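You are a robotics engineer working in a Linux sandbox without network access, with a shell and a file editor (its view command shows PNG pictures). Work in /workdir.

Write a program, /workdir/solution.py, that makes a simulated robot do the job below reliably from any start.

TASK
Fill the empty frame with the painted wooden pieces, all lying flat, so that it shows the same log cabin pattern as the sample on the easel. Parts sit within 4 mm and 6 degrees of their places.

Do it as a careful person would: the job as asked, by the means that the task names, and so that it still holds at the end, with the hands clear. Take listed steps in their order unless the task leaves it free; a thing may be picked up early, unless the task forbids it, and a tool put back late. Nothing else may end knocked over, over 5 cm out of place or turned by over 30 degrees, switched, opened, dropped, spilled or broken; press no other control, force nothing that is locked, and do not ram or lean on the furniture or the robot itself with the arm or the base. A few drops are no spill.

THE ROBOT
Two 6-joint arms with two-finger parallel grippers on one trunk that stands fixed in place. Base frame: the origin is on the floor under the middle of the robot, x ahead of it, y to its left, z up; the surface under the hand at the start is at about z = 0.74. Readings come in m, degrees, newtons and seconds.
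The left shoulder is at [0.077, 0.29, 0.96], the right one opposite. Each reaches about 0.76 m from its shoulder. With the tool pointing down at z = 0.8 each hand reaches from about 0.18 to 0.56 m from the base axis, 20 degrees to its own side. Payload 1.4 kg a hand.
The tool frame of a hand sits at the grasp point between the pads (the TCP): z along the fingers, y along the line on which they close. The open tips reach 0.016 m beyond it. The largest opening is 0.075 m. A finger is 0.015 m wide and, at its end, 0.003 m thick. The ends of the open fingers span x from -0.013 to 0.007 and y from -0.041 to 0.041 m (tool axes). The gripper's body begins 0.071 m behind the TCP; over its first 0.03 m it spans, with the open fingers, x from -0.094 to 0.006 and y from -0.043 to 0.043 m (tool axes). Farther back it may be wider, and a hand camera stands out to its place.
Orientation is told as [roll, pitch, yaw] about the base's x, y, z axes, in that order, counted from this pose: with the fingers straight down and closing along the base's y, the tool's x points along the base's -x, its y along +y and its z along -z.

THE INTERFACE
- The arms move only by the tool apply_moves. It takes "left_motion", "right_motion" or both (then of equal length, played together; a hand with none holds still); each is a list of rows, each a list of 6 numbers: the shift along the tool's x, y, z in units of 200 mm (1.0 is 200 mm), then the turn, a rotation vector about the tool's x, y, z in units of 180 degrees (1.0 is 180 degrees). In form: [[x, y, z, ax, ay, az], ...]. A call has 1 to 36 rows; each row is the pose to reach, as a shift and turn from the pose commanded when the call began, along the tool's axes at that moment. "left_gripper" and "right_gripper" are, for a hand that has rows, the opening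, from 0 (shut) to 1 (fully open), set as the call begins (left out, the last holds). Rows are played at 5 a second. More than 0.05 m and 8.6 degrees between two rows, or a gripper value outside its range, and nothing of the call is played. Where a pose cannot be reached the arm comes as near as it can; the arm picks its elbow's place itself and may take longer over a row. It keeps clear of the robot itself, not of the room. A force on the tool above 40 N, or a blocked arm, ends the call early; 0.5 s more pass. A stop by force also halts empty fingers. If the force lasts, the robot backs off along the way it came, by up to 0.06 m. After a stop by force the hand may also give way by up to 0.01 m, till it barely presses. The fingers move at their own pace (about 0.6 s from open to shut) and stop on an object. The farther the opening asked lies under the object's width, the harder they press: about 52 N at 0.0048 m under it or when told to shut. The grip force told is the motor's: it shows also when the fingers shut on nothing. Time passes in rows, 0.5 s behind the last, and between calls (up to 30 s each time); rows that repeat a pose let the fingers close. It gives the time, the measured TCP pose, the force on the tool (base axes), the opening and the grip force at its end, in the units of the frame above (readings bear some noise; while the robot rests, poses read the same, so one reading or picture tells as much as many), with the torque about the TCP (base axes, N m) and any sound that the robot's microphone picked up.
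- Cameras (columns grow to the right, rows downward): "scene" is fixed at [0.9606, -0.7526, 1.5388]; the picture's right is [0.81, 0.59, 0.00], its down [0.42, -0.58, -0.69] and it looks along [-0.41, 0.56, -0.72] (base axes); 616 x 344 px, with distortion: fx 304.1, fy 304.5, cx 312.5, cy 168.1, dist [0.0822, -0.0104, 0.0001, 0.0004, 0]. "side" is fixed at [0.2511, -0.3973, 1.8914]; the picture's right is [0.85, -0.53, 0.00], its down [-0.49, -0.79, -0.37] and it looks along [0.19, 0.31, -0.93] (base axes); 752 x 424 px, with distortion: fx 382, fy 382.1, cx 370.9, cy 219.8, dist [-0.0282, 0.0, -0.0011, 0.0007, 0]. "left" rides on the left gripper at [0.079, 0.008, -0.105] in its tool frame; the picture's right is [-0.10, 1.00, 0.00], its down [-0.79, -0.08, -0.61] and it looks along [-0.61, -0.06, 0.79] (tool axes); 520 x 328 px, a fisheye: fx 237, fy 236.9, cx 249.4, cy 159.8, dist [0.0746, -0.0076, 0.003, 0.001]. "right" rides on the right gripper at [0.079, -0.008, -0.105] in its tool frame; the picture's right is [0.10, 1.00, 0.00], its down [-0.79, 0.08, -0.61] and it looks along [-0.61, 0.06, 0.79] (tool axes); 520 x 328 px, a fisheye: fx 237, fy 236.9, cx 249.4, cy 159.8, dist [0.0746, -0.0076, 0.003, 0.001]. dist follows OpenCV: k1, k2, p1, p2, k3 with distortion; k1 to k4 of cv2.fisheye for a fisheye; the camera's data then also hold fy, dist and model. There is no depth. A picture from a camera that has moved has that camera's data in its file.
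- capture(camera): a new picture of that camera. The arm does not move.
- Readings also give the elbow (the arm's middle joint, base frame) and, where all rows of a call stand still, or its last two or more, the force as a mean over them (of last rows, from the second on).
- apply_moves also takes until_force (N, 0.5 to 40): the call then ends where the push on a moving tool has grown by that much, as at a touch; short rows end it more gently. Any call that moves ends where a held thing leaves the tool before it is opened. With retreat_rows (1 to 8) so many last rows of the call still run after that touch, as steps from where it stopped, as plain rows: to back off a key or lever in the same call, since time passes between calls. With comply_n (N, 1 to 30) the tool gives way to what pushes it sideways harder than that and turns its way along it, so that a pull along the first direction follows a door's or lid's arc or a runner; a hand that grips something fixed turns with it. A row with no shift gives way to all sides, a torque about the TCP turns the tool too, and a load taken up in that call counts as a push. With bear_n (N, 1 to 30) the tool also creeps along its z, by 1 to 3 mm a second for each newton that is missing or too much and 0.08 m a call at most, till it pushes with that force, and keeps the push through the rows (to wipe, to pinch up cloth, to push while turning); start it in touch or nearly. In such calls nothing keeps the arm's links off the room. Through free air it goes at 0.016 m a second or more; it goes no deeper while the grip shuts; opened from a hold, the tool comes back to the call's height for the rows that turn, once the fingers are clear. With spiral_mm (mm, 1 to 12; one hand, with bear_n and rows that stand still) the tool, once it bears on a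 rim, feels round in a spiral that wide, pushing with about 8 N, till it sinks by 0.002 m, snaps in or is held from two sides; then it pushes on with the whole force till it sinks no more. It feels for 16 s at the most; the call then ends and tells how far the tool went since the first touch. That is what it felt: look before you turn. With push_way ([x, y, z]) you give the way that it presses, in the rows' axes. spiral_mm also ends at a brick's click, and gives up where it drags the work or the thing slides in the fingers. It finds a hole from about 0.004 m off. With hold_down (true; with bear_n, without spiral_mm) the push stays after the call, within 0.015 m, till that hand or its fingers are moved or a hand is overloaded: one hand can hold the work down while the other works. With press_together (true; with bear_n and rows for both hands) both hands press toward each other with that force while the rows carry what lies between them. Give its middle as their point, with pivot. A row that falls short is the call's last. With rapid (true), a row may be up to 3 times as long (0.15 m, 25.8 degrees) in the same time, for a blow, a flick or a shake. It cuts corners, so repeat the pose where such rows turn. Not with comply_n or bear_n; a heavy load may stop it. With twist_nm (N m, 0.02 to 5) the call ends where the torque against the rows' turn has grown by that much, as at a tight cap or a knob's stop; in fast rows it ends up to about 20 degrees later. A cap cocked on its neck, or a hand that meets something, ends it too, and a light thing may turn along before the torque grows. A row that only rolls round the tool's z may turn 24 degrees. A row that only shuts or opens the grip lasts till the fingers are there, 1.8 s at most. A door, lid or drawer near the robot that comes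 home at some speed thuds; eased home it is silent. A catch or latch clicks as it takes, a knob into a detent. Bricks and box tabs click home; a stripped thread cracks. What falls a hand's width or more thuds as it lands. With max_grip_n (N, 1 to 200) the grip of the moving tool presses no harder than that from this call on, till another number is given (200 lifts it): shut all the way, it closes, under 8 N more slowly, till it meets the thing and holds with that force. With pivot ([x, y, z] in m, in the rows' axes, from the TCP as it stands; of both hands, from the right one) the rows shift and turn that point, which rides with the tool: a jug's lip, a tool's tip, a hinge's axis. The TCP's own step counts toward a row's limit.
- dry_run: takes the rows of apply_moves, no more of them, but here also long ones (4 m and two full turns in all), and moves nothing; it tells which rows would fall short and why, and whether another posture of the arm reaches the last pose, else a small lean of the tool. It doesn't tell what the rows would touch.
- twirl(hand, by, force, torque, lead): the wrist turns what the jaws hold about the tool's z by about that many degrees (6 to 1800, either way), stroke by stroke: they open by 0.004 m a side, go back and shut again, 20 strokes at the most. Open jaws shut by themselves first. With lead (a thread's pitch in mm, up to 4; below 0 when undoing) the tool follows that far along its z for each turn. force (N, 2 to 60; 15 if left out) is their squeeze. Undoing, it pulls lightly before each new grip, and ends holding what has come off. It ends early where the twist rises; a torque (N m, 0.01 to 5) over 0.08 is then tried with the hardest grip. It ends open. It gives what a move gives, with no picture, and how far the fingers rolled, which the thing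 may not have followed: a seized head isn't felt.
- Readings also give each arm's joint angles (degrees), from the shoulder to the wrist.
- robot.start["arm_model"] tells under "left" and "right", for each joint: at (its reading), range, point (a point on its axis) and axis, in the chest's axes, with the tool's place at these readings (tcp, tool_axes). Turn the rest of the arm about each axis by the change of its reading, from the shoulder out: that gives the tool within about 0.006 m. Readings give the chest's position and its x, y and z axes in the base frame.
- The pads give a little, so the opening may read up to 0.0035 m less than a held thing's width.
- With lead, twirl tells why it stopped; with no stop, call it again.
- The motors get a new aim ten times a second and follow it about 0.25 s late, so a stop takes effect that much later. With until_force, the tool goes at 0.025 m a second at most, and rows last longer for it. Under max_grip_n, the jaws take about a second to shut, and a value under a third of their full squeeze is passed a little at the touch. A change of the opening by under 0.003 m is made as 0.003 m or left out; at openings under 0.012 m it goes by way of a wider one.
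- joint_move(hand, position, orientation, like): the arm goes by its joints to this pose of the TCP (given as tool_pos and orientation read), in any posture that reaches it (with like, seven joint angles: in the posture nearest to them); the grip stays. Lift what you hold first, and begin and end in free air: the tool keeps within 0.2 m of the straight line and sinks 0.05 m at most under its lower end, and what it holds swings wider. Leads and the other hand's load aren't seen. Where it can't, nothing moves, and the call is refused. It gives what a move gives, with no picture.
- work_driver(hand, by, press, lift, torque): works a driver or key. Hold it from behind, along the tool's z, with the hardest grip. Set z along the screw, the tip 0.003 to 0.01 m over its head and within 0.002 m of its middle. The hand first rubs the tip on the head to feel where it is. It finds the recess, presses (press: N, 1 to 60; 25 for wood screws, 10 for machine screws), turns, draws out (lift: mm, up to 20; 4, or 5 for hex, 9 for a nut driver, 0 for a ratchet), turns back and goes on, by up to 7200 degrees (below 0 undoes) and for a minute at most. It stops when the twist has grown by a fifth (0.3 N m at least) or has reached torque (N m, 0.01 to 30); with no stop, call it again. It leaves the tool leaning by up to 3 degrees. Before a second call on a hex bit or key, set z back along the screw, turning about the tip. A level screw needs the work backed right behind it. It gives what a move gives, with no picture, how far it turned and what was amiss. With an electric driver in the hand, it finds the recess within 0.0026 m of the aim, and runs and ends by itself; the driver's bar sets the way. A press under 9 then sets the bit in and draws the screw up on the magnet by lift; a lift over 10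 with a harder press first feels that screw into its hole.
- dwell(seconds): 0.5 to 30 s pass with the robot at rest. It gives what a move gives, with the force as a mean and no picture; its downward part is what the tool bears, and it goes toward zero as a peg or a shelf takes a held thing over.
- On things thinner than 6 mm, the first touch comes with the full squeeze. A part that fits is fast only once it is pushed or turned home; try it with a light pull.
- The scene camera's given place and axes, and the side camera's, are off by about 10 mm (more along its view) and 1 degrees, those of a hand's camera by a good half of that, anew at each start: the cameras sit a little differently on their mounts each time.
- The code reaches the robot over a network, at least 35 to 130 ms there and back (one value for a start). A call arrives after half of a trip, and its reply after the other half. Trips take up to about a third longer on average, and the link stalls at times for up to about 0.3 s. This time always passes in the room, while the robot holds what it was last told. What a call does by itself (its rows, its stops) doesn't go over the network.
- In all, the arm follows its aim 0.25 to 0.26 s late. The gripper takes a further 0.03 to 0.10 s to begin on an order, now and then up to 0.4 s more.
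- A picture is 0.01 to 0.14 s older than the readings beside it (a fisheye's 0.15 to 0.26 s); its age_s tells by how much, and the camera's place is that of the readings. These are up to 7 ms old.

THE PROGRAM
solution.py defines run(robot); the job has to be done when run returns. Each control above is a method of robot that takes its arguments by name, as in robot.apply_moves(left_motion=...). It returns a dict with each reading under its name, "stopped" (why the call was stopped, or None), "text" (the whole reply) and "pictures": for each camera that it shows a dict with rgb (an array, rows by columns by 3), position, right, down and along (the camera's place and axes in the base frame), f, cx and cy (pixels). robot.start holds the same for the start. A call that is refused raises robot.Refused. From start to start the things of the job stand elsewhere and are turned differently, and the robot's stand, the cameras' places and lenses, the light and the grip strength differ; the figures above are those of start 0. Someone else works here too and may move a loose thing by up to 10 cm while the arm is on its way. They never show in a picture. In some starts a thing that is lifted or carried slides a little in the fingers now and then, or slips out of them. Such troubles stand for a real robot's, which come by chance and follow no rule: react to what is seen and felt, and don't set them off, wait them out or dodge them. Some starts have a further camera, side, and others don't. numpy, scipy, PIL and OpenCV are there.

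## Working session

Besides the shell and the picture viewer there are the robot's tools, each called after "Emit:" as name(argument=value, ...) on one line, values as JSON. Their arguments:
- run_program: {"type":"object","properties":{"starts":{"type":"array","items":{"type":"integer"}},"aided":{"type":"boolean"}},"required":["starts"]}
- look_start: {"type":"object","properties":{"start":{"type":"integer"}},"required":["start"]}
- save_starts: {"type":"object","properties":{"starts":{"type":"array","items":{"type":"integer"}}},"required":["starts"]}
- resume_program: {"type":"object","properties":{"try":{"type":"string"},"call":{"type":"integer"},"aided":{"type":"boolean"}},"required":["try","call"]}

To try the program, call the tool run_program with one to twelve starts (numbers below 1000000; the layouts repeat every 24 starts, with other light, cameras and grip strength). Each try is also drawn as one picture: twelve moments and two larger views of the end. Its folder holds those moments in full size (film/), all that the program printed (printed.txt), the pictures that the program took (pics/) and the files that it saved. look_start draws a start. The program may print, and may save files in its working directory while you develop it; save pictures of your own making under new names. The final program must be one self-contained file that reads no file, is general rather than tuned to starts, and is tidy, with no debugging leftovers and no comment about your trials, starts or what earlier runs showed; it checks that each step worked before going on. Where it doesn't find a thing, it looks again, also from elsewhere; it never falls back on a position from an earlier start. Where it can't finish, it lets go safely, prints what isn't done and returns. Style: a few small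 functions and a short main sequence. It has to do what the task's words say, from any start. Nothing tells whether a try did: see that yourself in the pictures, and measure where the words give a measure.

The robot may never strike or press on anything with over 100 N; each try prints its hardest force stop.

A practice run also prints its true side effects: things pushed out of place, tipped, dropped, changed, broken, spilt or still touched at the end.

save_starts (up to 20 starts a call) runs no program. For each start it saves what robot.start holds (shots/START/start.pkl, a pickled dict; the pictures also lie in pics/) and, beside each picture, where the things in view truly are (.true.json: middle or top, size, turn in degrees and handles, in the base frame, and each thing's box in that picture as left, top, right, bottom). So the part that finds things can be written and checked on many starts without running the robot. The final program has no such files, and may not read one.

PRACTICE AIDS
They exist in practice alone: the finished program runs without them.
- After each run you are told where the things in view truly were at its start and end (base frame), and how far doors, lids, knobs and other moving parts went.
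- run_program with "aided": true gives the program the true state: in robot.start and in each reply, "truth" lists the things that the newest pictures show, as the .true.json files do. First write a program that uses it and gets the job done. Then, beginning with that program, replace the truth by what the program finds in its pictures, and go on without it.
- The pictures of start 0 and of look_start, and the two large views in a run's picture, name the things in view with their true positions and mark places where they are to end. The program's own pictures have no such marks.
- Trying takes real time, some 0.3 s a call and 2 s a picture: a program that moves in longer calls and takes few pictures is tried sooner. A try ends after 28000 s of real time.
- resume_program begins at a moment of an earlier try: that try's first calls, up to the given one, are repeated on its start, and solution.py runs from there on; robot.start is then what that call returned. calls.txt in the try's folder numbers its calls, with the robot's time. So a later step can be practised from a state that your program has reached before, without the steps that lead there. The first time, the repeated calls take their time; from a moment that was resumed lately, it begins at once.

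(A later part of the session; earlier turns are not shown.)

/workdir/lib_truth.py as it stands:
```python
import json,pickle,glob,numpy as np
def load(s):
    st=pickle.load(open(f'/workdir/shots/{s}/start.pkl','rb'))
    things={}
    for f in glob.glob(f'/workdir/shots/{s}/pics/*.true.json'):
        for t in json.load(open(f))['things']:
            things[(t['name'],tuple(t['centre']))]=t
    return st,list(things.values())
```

View /workdir/v/side.png

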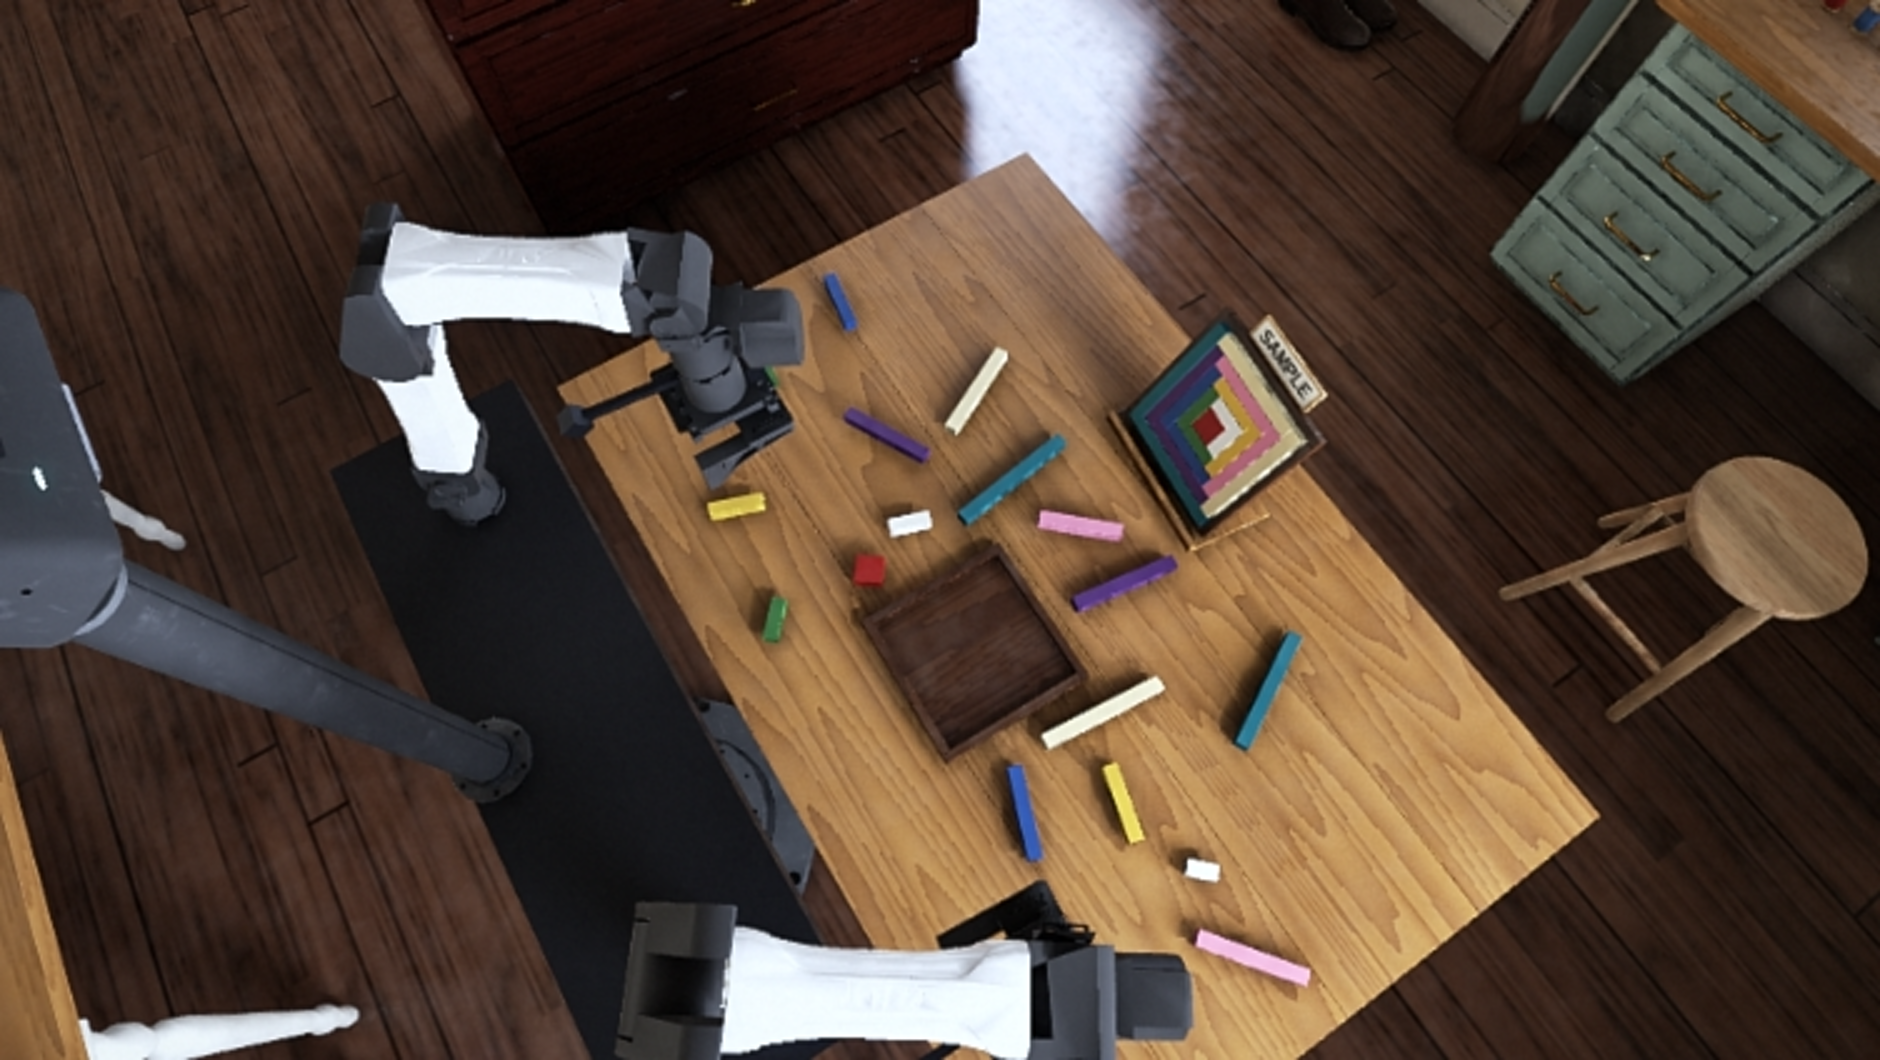

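View /workdir/v/right.png

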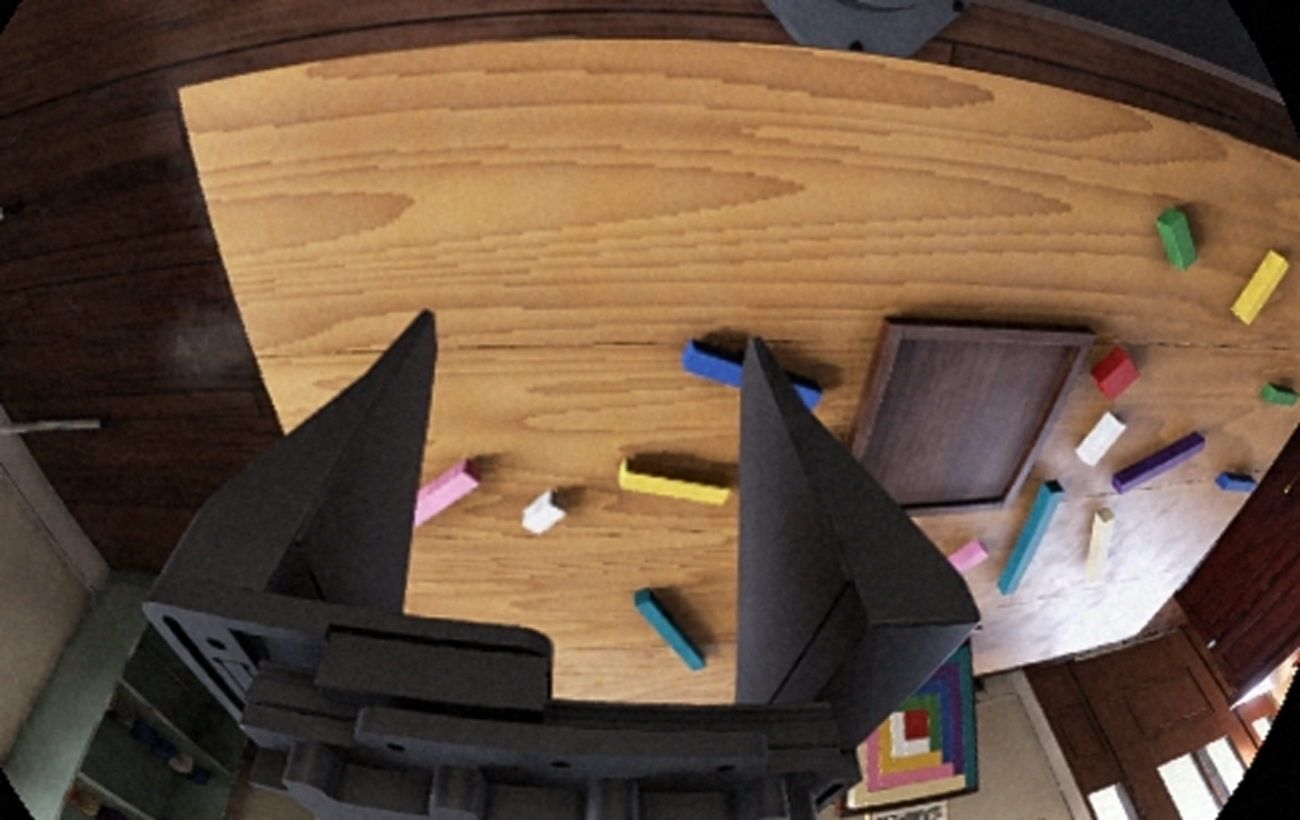

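```bash
cd /workdir; python3 -c "
from lib_truth import *
import cv2
for c in ['side','scene','left','right']:
  for g in range(4):
    ims=[]
    for s in range(g*6,g*6+6):
        st,th=load(s)
        im=st['pictures'][c]['rgb'][:,:,::-1].copy()
        cv2.putText(im,str(s),(5,20),0,0.7,(0,255,255),2)
        ims.append(im)
    cv2.imwrite(f'v/{c}_{g}.png',np.vstack([np.hstack(ims[i:i+2]) for i in (0,2,4)]))
for s in range(24):
    st,th=load(s)
    print(s,len(th),[ (c,st['pictures'][c]['position'].tolist(),st['pictures'][c]['f']) for c in ('scene','side')], st['pictures']['left']['f'])
"
```

```text
0 16 [('scene', [0.9606, -0.7526, 1.5388], 304.1), ('side', [0.2511, -0.3973, 1.8914], 382.0)] 237.0
1 16 [('scene', [1.148, -0.4176, 1.5358], 384.0), ('side', [0.2298, -0.1443, 1.9277], 493.6)] 237.0
2 16 [('scene', [1.0774, -0.0295, 1.6916], 399.7), ('side', [0.0157, 0.3832, 2.2298], 560.2)] 237.0
3 16 [('scene', [1.2019, -0.0668, 1.5574], 437.2), ('side', [0.1954, 0.0963, 1.8767], 559.3)] 237.0
4 16 [('scene', [0.4744, -0.9232, 1.5561], 298.7), ('side', [0.2942, -0.3881, 1.8953], 415.5)] 237.0
5 16 [('scene', [0.061, 1.1541, 1.6991], 463.0), ('side', [0.1261, -0.0419, 1.9659], 484.0)] 237.0
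6 16 [('scene', [1.1234, -0.5025, 1.5617], 296.8), ('side', [0.1055, 0.3362, 2.1961], 512.2)] 237.0
7 16 [('scene', [0.8957, -0.4456, 1.7483], 325.1), ('side', [0.1021, -0.0481, 1.8721], 500.7)] 237.0
8 16 [('scene', [0.2058, -0.4846, 1.6966], 295.8), ('side', [0.608, 0.4458, 1.8252], 422.2)] 237.0
9 16 [('scene', [0.4455, -0.6908, 1.6876], 262.7), ('side', [0.1014, -0.2712, 2.2341], 563.5)] 237.0
10 16 [('scene', [1.0692, 0.0528, 1.7018], 444.1), ('side', [-0.3497, -0.8248, 2.2764], 563.5)] 237.0
11 16 [('scene', [1.1703, -0.2355, 1.6126], 360.2), ('side', [0.2159, -0.0577, 1.9034], 563.5)] 237.0
12 16 [('scene', [0.2445, -0.8033, 1.434], 339.5), ('side', [0.4682, -0.1691, 2.2369], 510.2)] 237.0
13 16 [('scene', [1.1099, -0.0885, 1.6132], 417.8), ('side', [0.1034, 0.1308, 1.8183], 444.5)] 237.0
14 16 [('scene', [0.7264, 0.6736, 1.5607], 349.2), ('side', [0.0753, 0.0499, 2.2369], 563.5)] 237.0
15 16 [('scene', [0.7048, 0.4518, 1.5507], 409.9), ('side', [0.3923, -0.0344, 1.9329], 473.0)] 237.0
16 16 [('scene', [1.1745, -0.0724, 1.6326], 427.7), ('side', [0.0757, -0.087, 2.2207], 563.5)] 237.0
17 16 [('scene', [0.3062, -0.8003, 1.4747], 376.1), ('side', [0.5888, 0.1393, 1.9387], 506.7)] 237.0
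18 16 [('scene', [-0.412, -1.3843, 1.7702], 463.0), ('side', [0.6231, -0.2825, 1.8951], 448.7)] 237.0
19 16 [('scene', [1.1672, -0.2672, 1.6251], 430.8), ('side', [0.0725, -0.2007, 1.8596], 560.8)] 237.0
20 16 [('scene', [1.0872, -0.3863, 1.6014], 381.2), ('side', [0.0024, 0.1139, 2.1894], 563.5)] 237.0
21 16 [('scene', [1.0634, -0.1236, 1.6788], 443.0), ('side', [0.2042, -0.1675, 1.9001], 499.0)] 237.0
22 16 [('scene', [0.2412, 0.7326, 1.5121], 353.1), ('side', [0.0668, 0.3399, 2.1481], 563.5)] 237.0
23 16 [('scene', [1.0999, -0.2901, 1.6608], 348.4), ('side', [0.1303, 0.4692, 1.7093], 563.5)] 237.0
```

View /workdir/v/side_0.png

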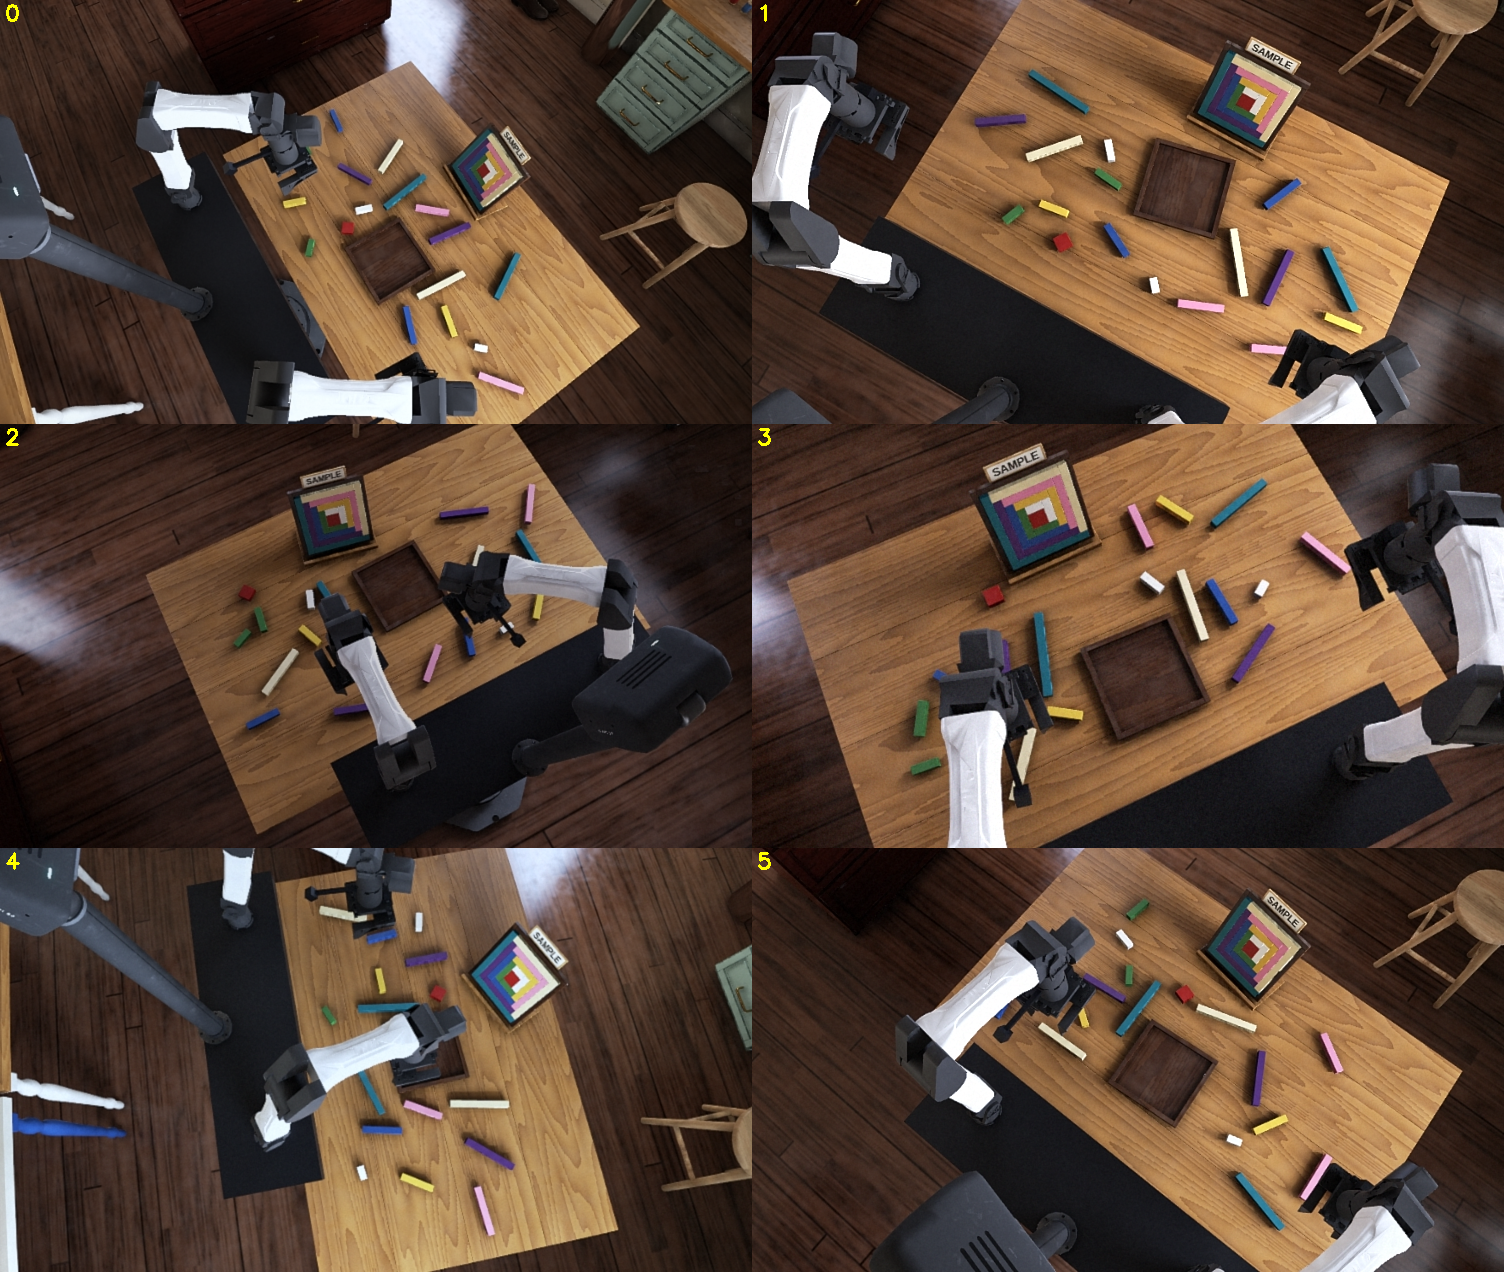

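View /workdir/v/side_2.png

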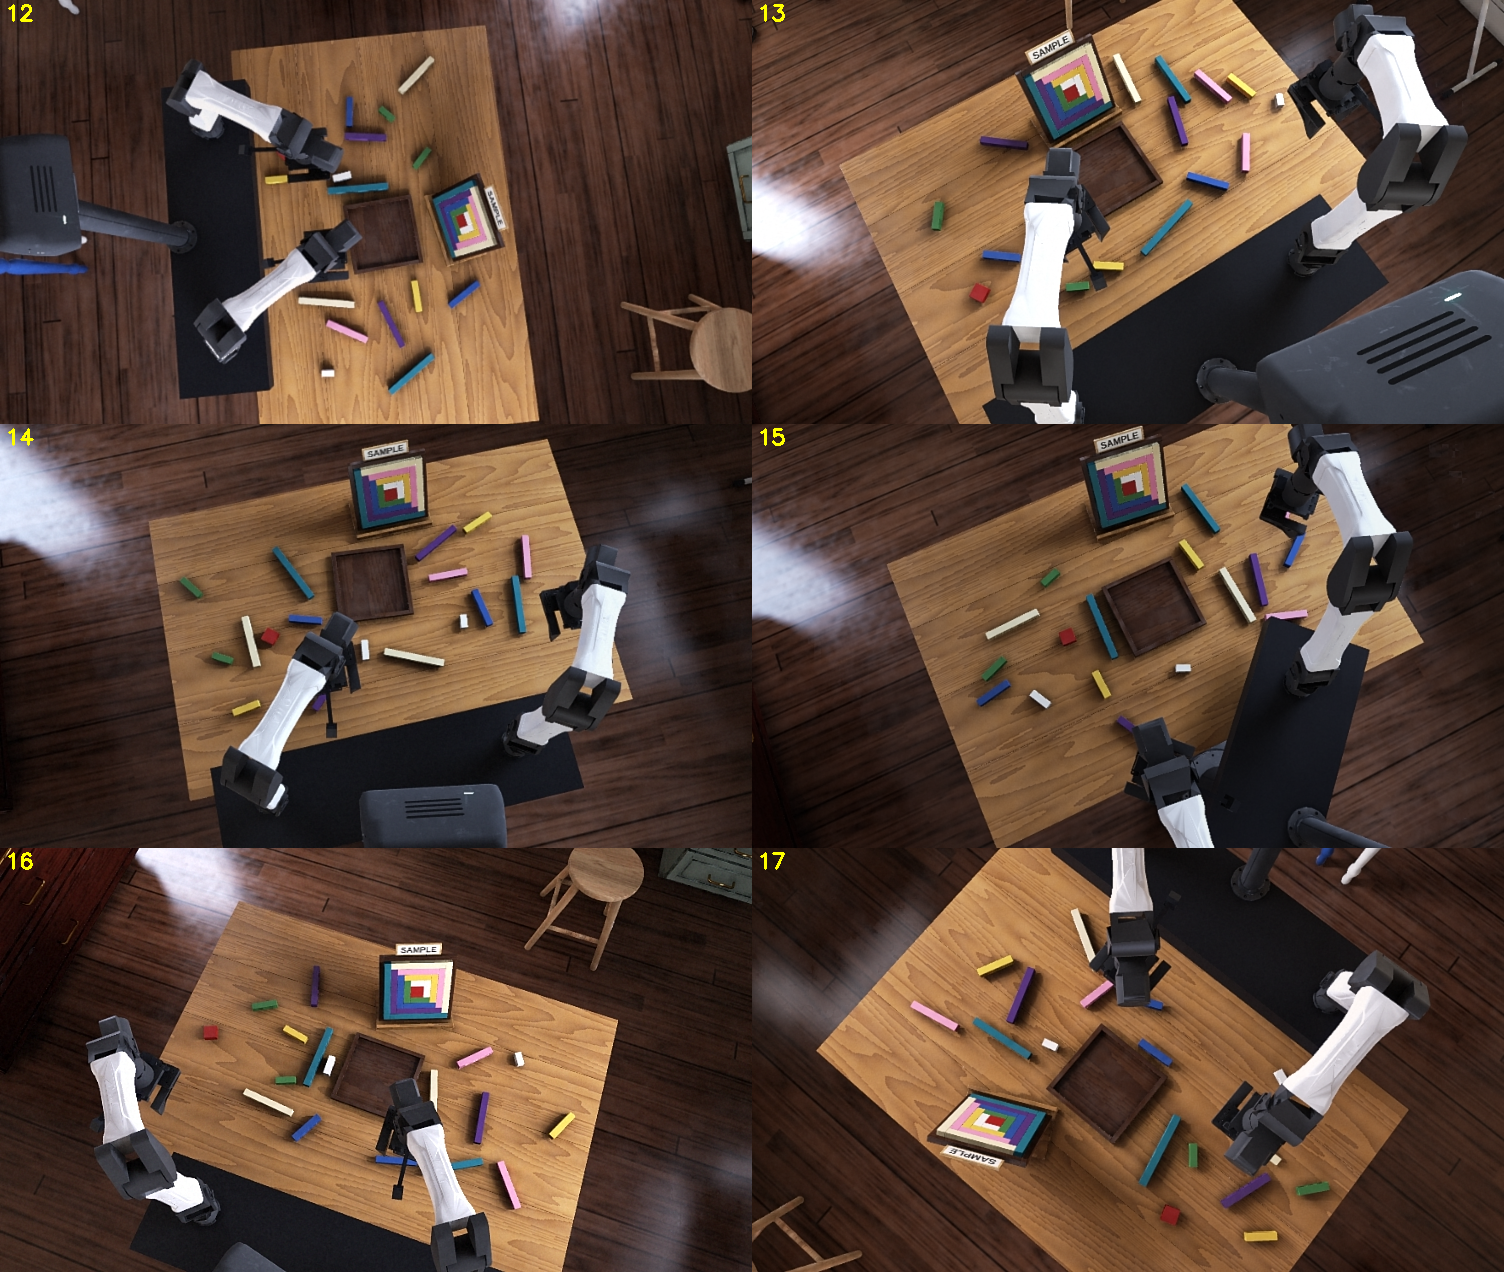

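View /workdir/v/scene_1.png

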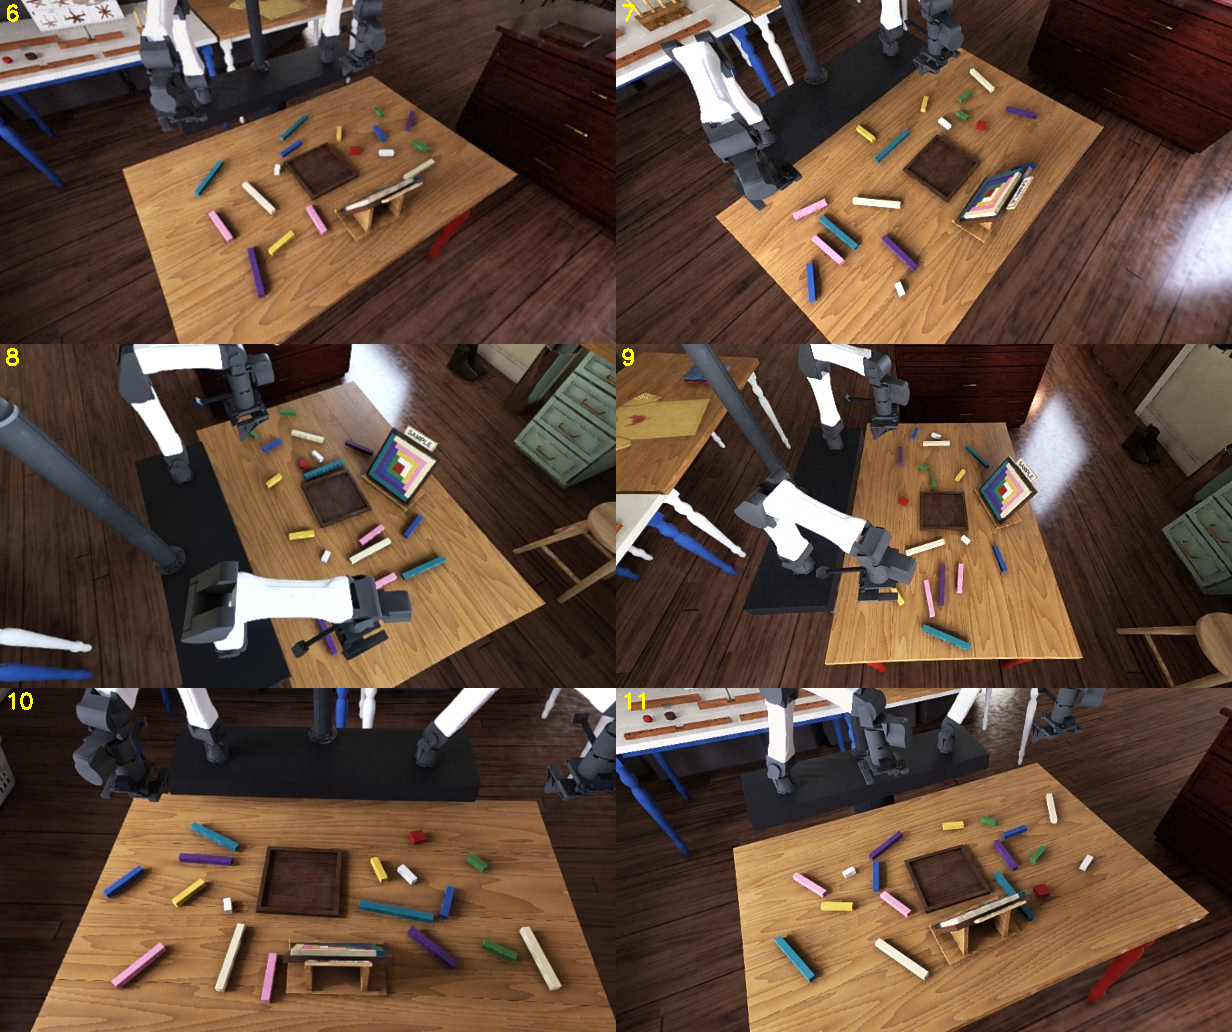

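```bash
cd /workdir; python3 -c "
from lib_truth import *
import cv2
ims=[]
for s in range(24):
    st,th=load(s)
    im=st['pictures']['side']['rgb'][:,:,::-1].copy()
    hsv=cv2.cvtColor(im,cv2.COLOR_BGR2HSV).astype(float)
    H,S,V=hsv[...,0],hsv[...,1],hsv[...,2]
    sc=1
    for lo,hi,smin in [(90,100,100),(125,140,90),(150,172,50),(45,75,80)]:
        m=((H>=lo)&(H<=hi)&(S>smin)&(V>30)).astype(np.float32)
        sc=sc*cv2.GaussianBlur(m,(0,0),14)
    y,x=np.unravel_index(np.argmax(sc),sc.shape)
    big=cv2.copyMakeBorder(im,80,80,80,80,0)
    c=big[y+80-75:y+80+65,x+80-65:x+80+75]
    c=cv2.resize(c,(330,330),interpolation=cv2.INTER_CUBIC)
    cv2.putText(c,str(s),(5,20),0,0.7,(0,255,255),2)
    ims.append(c)
cv2.imwrite('v/samples.png',np.vstack([np.hstack(ims[i:i+6]) for i in range(0,24,6)]))
"
```

```text
(no output)
```

View /workdir/v/samples.png

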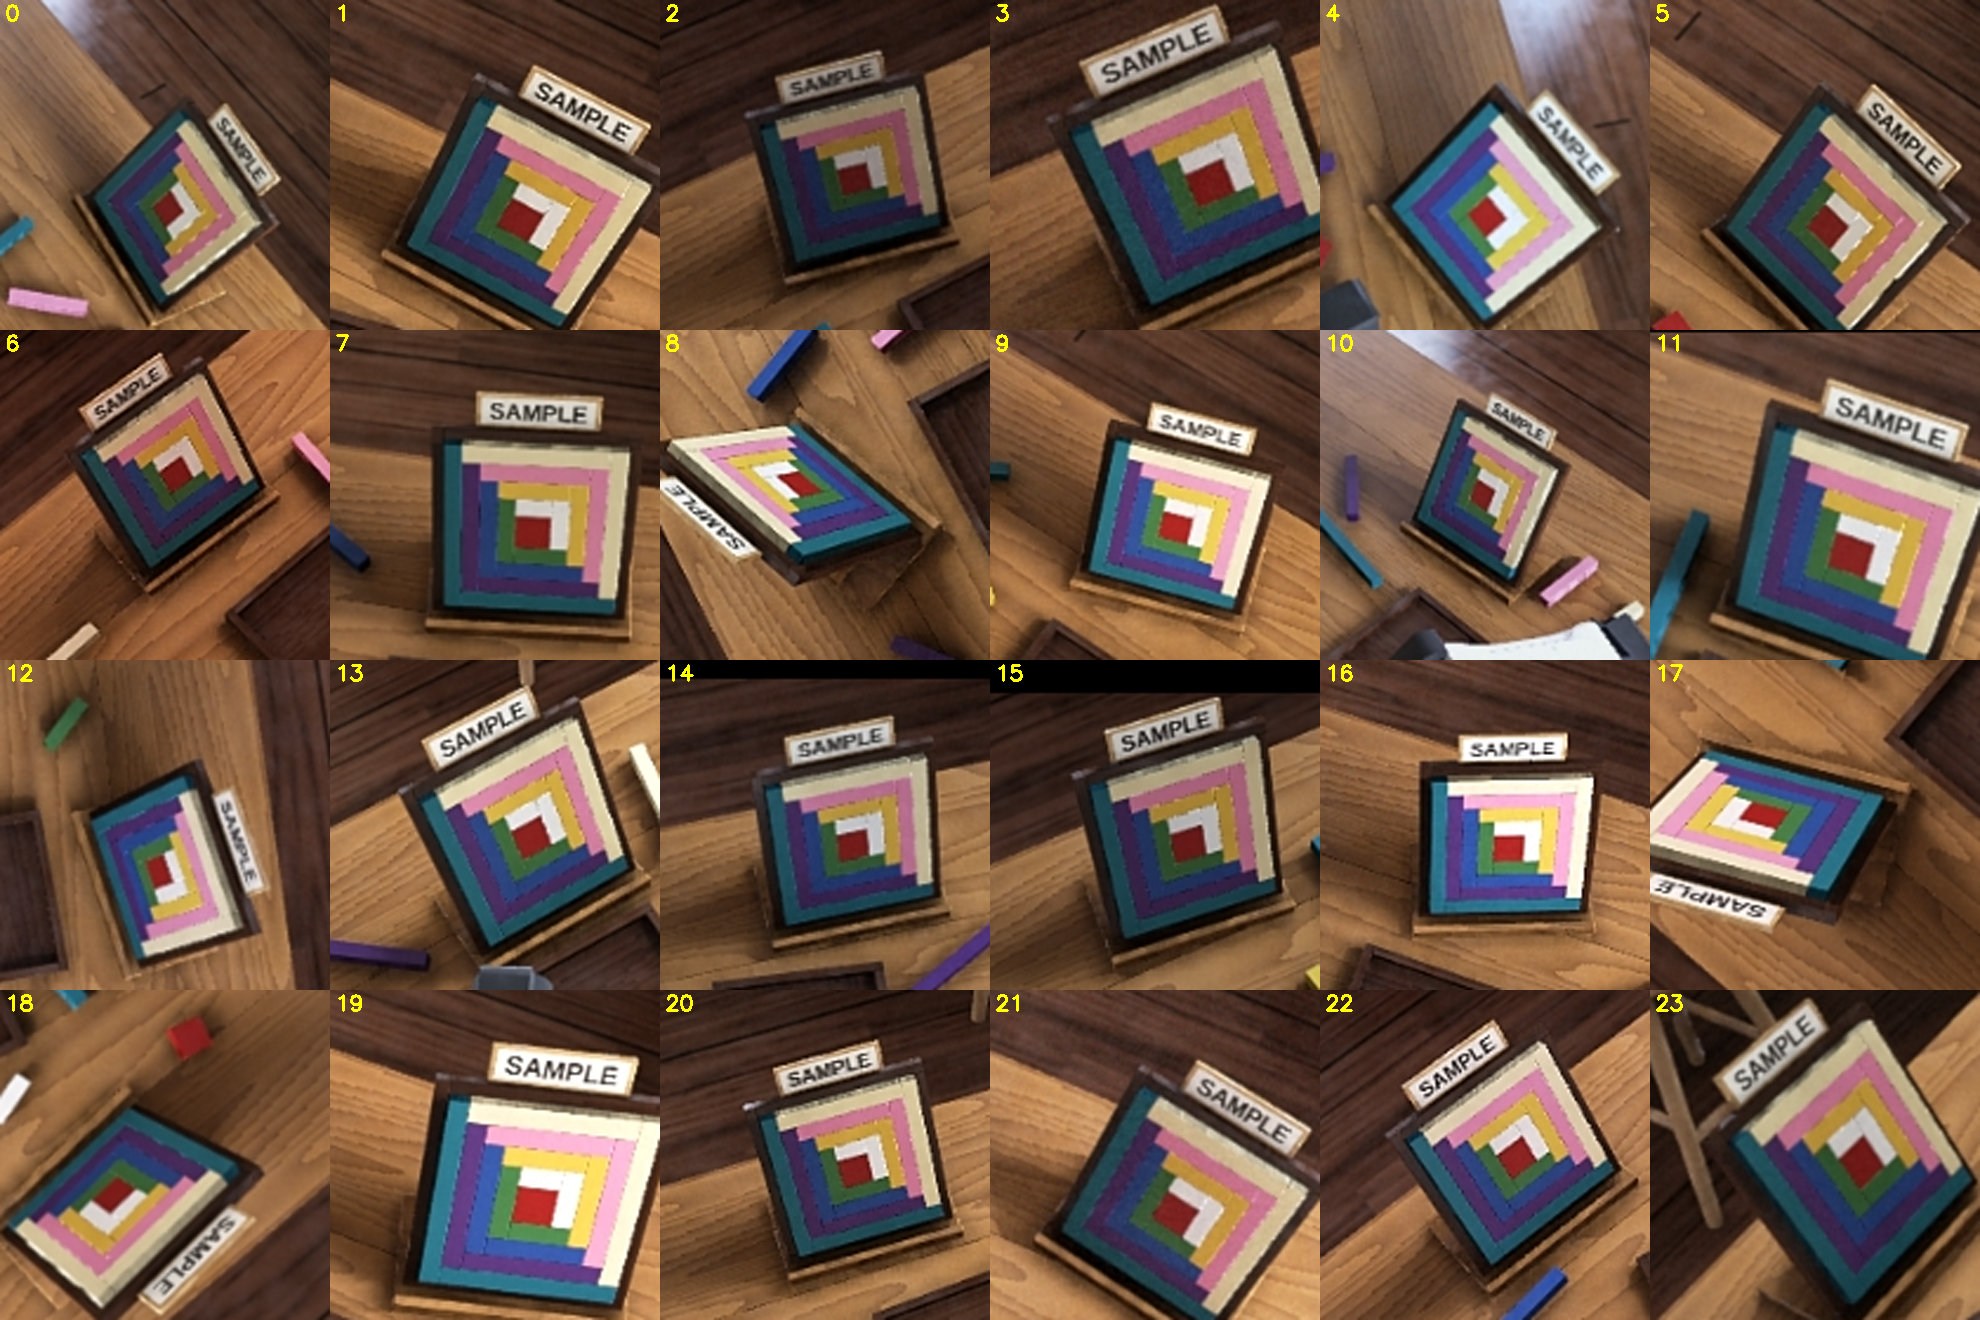

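Emit:
look_start(start=3)

```text
time_s: 0.0
left_tool_pos: [0.3311, 0.2147, 0.9784]
left_orientation: [-0.2, 0.0, -0.1]
left_contact_force: [-0.4, 0.0, 0.1]
left_moment: [0.0, 0.01, -0.03]
left_gripper_width: 0.075
left_grip_force: 0.1
left_joint angles: [15.1, 11.8, 0.0, 91.9, 76.3, 89.8, 15.0]
left_elbow: [0.131, 0.281, 1.2181]
right_tool_pos: [0.2874, -0.4285, 1.0086]
right_orientation: [-0.9, -0.1, -0.4]
right_contact_force: [1.6, -0.4, -0.4]
right_moment: [0.02, -0.02, 0.01]
right_gripper_width: 0.075
right_grip_force: 0.1
right_joint angles: [-25.0, 6.0, 0.0, 91.8, 81.8, 90.8, -24.6]
right_elbow: [0.1029, -0.3201, 1.2231]
chest position: [0.0001, 0.0002, 0.96]
chest axes: [[1.0, -0.0002, 0.0], [0.0002, 1.0, 0.0], [0.0, 0.0, 1.0]]
pictures: runs/003_start3/pics/000_scene.png, runs/003_start3/pics/000_right.png, runs/003_start3/pics/000_left.png, runs/003_start3/pics/000_side.png
```

View /workdir/runs/003_start3/pics/000_side.png

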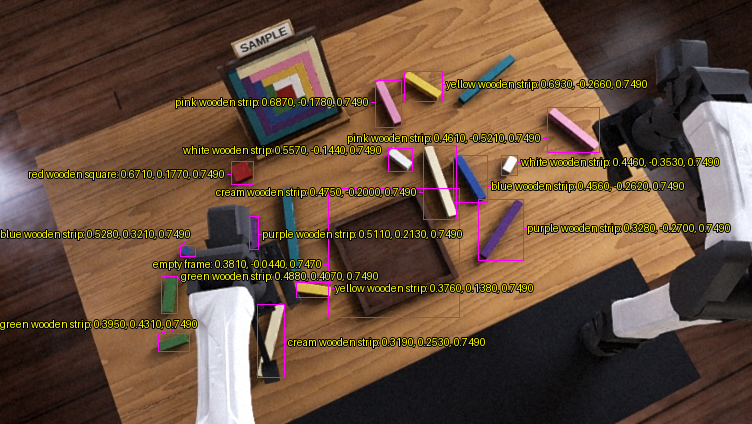

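```bash
cd /workdir; python3 -c "
from lib_truth import *
B={'L':np.array([0.06,0.3]),'R':np.array([0.06,-0.3])}
for s in range(24):
    st,th=load(s)
    out=[]
    for t in th:
        c=np.array(t['centre'][:2]); d={k:np.linalg.norm(c-b) for k,b in B.items()}
        if 'frame' in t['name']:
            print(s,'frame',c,t['yaw'],'L %.3f R %.3f'%(d['L'],d['R']),end=' | ')
        else:
            k=min(d,key=d.get); v=c-B[k]; rel=(t['yaw']-np.degrees(np.arctan2(v[1],v[0]))+90)%180-90
            if d[k]>0.56 or d[k]<0.22: out.append('%s%d %s %.3f rel%d'%(t['name'][:3],t['size'][0]*1000,k,d[k],rel))
    print('; '.join(out))
"
```

```text
0 frame [ 0.483 -0.151] 179.0 L 0.618 R 0.448 | pin108 R 0.666 rel-61; pin126 R 0.578 rel-19; pur144 R 0.643 rel-19; cre144 L 0.646 rel39
1 frame [ 0.569 -0.139] 11.0 L 0.672 R 0.534 | blu108 R 0.608 rel-19
2 frame [0.529 0.042] -88.0 L 0.535 R 0.580 | red36 L 0.662 rel-64; gre54 L 0.567 rel-85; gre72 L 0.572 rel-21; pur126 L 0.210 rel69; pur144 R 0.588 rel63
3 frame [ 0.381 -0.044] -92.0 L 0.471 R 0.411 | red36 L 0.623 rel-77; yel90 R 0.634 rel26; pin108 R 0.639 rel-13
4 frame [ 0.498 -0.141] -88.0 L 0.622 R 0.466 | red36 L 0.585 rel-11; pin126 R 0.578 rel-55; pur144 R 0.568 rel-24
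5 frame [0.409 0.043] -176.0 L 0.433 R 0.489 | red36 L 0.579 rel89; whi54 L 0.582 rel70; gre72 L 0.679 rel-15; pin108 R 0.660 rel54; cre162 L 0.640 rel-46
6 frame [ 0.544 -0.066] -90.0 L 0.607 R 0.538 | whi54 L 0.565 rel68; gre72 L 0.605 rel12; yel90 R 0.670 rel-74; pin108 R 0.666 rel-13; pur144 R 0.719 rel-1; cre144 L 0.690 rel-84
7 frame [0.536 0.061] -88.0 L 0.533 R 0.597 | whi36 R 0.654 rel-17; blu90 L 0.707 rel60; pur126 L 0.583 rel3; pur144 R 0.577 rel-4
8 frame [0.548 0.05 ] -93.0 L 0.548 R 0.601 | gre72 L 0.562 rel-53; blu108 R 0.692 rel14; pur126 L 0.697 rel-49
9 frame [ 0.55  -0.001] -91.0 L 0.575 R 0.574 | whi36 R 0.590 rel-61; yel72 L 0.594 rel64; blu108 R 0.698 rel-84
10 frame [ 0.415 -0.038] 89.0 L 0.490 R 0.441 | red36 L 0.200 rel22; pin108 R 0.657 rel-20; pin126 R 0.611 rel-31; cre144 L 0.581 rel-8; cre162 R 0.588 rel-19
11 frame [0.551 0.07 ] -93.0 L 0.542 R 0.615 | red36 L 0.656 rel81; whi54 L 0.650 rel-78; cre162 R 0.705 rel18
12 frame [ 0.51 -0.04] -86.0 L 0.564 R 0.520 | red36 L 0.193 rel58; gre72 L 0.604 rel58; yel72 L 0.212 rel41; blu108 R 0.670 rel26; cre144 L 0.620 rel28
13 frame [ 0.51 -0.07] -90.0 L 0.583 R 0.505 | gre72 L 0.570 rel-38; pur126 L 0.682 rel65; cre162 R 0.658 rel-13
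14 frame [ 0.57  -0.059] 175.0 L 0.624 R 0.564 | gre72 L 0.623 rel23; yel90 R 0.626 rel-59; pur144 R 0.586 rel-65
15 frame [ 0.437 -0.395] -134.0 L 0.791 R 0.389 | red36 R 0.560 rel-54; whi54 R 0.609 rel-39; gre54 R 0.662 rel71; gre72 R 0.730 rel50; blu90 R 0.728 rel35; pin108 R 0.190 rel-76; cre144 R 0.707 rel40
16 frame [0.548 0.032] -91.0 L 0.557 R 0.590 | whi36 R 0.669 rel32; gre72 L 0.592 rel-70; pin108 R 0.639 rel-53; pur126 L 0.689 rel17
17 frame [0.51 0.03] -90.0 L 0.525 R 0.558 | red36 L 0.594 rel15; whi54 L 0.187 rel51; pin126 R 0.597 rel-69; cre162 R 0.219 rel42
18 frame [ 0.455 -0.117] 167.0 L 0.574 R 0.435 | red36 L 0.653 rel-86; whi36 R 0.688 rel-59; whi54 R 0.589 rel86; blu108 R 0.590 rel-75
19 frame [ 0.51 -0.07] -90.0 L 0.583 R 0.505 | gre72 L 0.642 rel-40; blu108 R 0.154 rel57; cre144 L 0.691 rel-44
20 frame [ 0.594 -0.075] 94.0 L 0.653 R 0.579 | whi36 R 0.601 rel52
21 frame [ 0.405 -0.079] -3.0 L 0.513 R 0.410 | yel72 L 0.605 rel2; yel90 R 0.175 rel-64; blu90 L 0.606 rel9; blu108 R 0.564 rel-72
22 frame [ 0.524 -0.066] -102.0 L 0.591 R 0.520 | gre54 L 0.608 rel14; blu90 L 0.648 rel-67; pin126 R 0.607 rel87
23 frame [ 0.514 -0.147] -110.0 L 0.637 R 0.479 | red36 L 0.649 rel67; whi54 L 0.706 rel8; gre54 L 0.568 rel-2; pin126 R 0.580 rel12; pur144 R 0.616 rel-3
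```

```bash
cd /workdir; cat > solution.py <<'E'
import numpy as np, time, os, sys, pickle
def run(robot):
    print(os.getcwd(), sys.version, [a for a in dir(robot) if not a.startswith('_')])
    print(robot.start.keys())
    t=time.time()
    r=robot.apply_moves(right_motion=[[0,0,0.1,0,0,0]]*3)
    print(time.time()-t, {k:v for k,v in r.items() if k!='pictures'}, list(r['pictures']))
    t=time.time()
    r=robot.capture(camera='right')
    print(time.time()-t, {k:v for k,v in r.items() if k!='pictures'}, list(r['pictures']))
    t=time.time()
    r=robot.dry_run(right_motion=[[-1.5,0,0.1,0,0,0]])
    print(time.time()-t, r)
    t=time.time()
    r=robot.dwell(seconds=1)
    print(time.time()-t, {k:v for k,v in r.items() if k!='pictures'}, list(r['pictures']))
    t=time.time()
    r=robot.joint_move(hand='right',position=[0.42,-0.15,0.88],orientation=[0,0,0])
    print(time.time()-t, {k:v for k,v in r.items() if k!='pictures'}, list(r['pictures']))
    r=robot.capture(camera='right')
    r=robot.joint_move(hand='right',position=[0.48,-0.15,0.82],orientation=[0,0,0])
    r=robot.capture(camera='right')
    print({k:v for k,v in r.items() if k!='pictures'})
    r=robot.capture(camera='side')
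    r=robot.capture(camera='scene')
E
```

```text
(no output)
```

Emit:
run_program(starts=[0], aided=true)

```text
start 0: the program ran to its end; ended at 6 s after 10 calls; force stops 0; side effects: none; picture: runs/004_start0/film.png
truly, at the start (base frame, m): empty frame middle [0.483, -0.151, 0.747], turned 179.0 degrees; red wooden square middle [0.427, 0.007, 0.749], turned -127.0 degrees; white wooden strip middle [0.558, -0.508, 0.749], turned -44.0 degrees; white wooden strip middle [0.505, 0.035, 0.749], turned -19.0 degrees; green wooden strip middle [0.294, 0.014, 0.749], turned 48.0 degrees; green wooden strip middle [0.46, 0.349, 0.749], turned -97.0 degrees; yellow wooden strip middle [0.327, 0.178, 0.749], turned -20.0 degrees; yellow wooden strip middle [0.526, -0.399, 0.749], turned -106.0 degrees; blue wooden strip middle [0.605, 0.385, 0.749], turned 80.0 degrees; blue wooden strip middle [0.424, -0.347, 0.749], turned 69.0 degrees; pink wooden strip middle [0.691, -0.086, 0.749], turned -43.0 degrees; pink wooden strip middle [0.547, -0.611, 0.749], turned 128.0 degrees; purple wooden strip middle [0.548, 0.163, 0.749], turned 116.0 degrees; purple wooden strip middle [0.692, -0.181, 0.749], turned -9.0 degrees; cream wooden strip middle [0.69, 0.155, 0.749], turned -153.0 degrees; cream wooden strip middle [0.57, -0.3, 0.749], turned -6.0 degrees
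truly, at the end (base frame, m): empty frame middle [0.483, -0.151, 0.747], turned 179.0 degrees; red wooden square middle [0.427, 0.007, 0.749], turned -127.0 degrees; white wooden strip middle [0.558, -0.508, 0.749], turned -44.0 degrees; white wooden strip middle [0.505, 0.035, 0.749], turned -19.0 degrees; green wooden strip middle [0.294, 0.014, 0.749], turned 48.0 degrees; green wooden strip middle [0.46, 0.349, 0.749], turned -97.0 degrees; yellow wooden strip middle [0.327, 0.178, 0.749], turned -20.0 degrees; yellow wooden strip middle [0.526, -0.399, 0.749], turned -106.0 degrees; blue wooden strip middle [0.605, 0.385, 0.749], turned 80.0 degrees; blue wooden strip middle [0.424, -0.347, 0.749], turned 69.0 degrees; pink wooden strip middle [0.691, -0.086, 0.749], turned -43.0 degrees; pink wooden strip middle [0.547, -0.611, 0.749], turned 128.0 degrees; purple wooden strip middle [0.548, 0.163, 0.749], turned 116.0 degrees; purple wooden strip middle [0.692, -0.181, 0.749], turned -9.0 degrees; cream wooden strip middle [0.69, 0.155, 0.749], turned -153.0 degrees; cream wooden strip middle [0.57, -0.3, 0.749], turned -6.0 degrees
6.0, 'tilt': 0, 'foot_top_z': [0.74, 0.758]}]} []
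{'stopped': None, 'text': 'taken', 'taken': '', 'truth': [{'name': 'empty frame', 'centre': [0.483, -0.151, 0.747], 'size': [0.206, 0.206, 0.014], 'yaw': 179.0, 'tilt': 0, 'foot_top_z': [0.74, 0.754]}, {'name': 'red wooden square', 'centre': [0.427, 0.007, 0.749], 'size': [0.036, 0.036, 0.018], 'yaw': -127.0, 'tilt': 0, 'foot_top_z': [0.74, 0.758]}, {'name': 'white wooden strip', 'centre': [0.558, -0.508, 0.749], 'size': [0.036, 0.018, 0.018], 'yaw': -44.0, 'tilt': 0, 'foot_top_z': [0.74, 0.758]}, {'name': 'white wooden strip', 'centre': [0.505, 0.035, 0.749], 'size': [0.054, 0.018, 0.018], 'yaw': -19.0, 'tilt': 0, 'foot_top_z': [0.74, 0.758]}, {'name': 'green wooden strip', 'centre': [0.294, 0.014, 0.749], 'size': [0.054, 0.018, 0.018], 'yaw': 48.0, 'tilt': 0, 'foot_top_z': [0.74, 0.758]}, {'name': 'green wooden strip', 'centre': [0.46, 0.349, 0.749], 'size': [0.072, 0.018, 0.018], 'yaw': -97.0, 'tilt': 0, 'foot_top_z': [0.74, 0.758]}, {'name': 'yellow wooden strip', 'centre': [0.327, 0.178, 0.749], 'size': [0.072, 0.018, 0.018], 'yaw': -20.0, 'tilt': 0, 'foot_top_z': [0.74, 0.758]}, {'name': 'yellow wooden strip', 'centre': [0.526, -0.399, 0.749], 'size': [0.09, 0.018, 0.018], 'yaw': -106.0, 'tilt': 0, 'foot_top_z': [0.74, 0.758]}, {'name': 'blue wooden strip', 'centre': [0.605, 0.385, 0.749], 'size': [0.09, 0.018, 0.018], 'yaw': 80.0, 'tilt': 0, 'foot_top_z': [0.74, 0.758]}, {'name': 'blue wooden strip', 'centre': [0.424, -0.347, 0.749], 'size': [0.108, 0.018, 0.018], 'yaw': 69.0, 'tilt': 0, 'foot_top_z': [0.74, 0.758]}, {'name': 'pink wooden strip', 'centre': [0.691, -0.086, 0.749], 'size': [0.108, 0.018, 0.018], 'yaw': -43.0, 'tilt': 0, 'foot_top_z': [0.74, 0.758]}, {'name': 'pink wooden strip', 'centre': [0.547, -0.611, 0.749], 'size': [0.126, 0.018, 0.018], 'yaw':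 128.0, 'tilt': 0, 'foot_top_z': [0.74, 0.758]}, {'name': 'purple wooden strip', 'centre': [0.548, 0.163, 0.749], 'size': [0.126, 0.018, 0.018], 'yaw': 116.0, 'tilt': 0, 'foot_top_z': [0.74, 0.758]}, {'name': 'purple wooden strip', 'centre': [0.692, -0.181, 0.749], 'size': [0.144, 0.018, 0.018], 'yaw': -9.0, 'tilt': 0, 'foot_top_z': [0.74, 0.758]}, {'name': 'cream wooden strip', 'centre': [0.69, 0.155, 0.749], 'size': [0.144, 0.018, 0.018], 'yaw': -153.0, 'tilt': 0, 'foot_top_z': [0.74, 0.758]}, {'name': 'cream wooden strip', 'centre': [0.57, -0.3, 0.749], 'size': [0.162, 0.018, 0.018], 'yaw': -6.0, 'tilt': 0, 'foot_top_z': [0.74, 0.758]}]}
```

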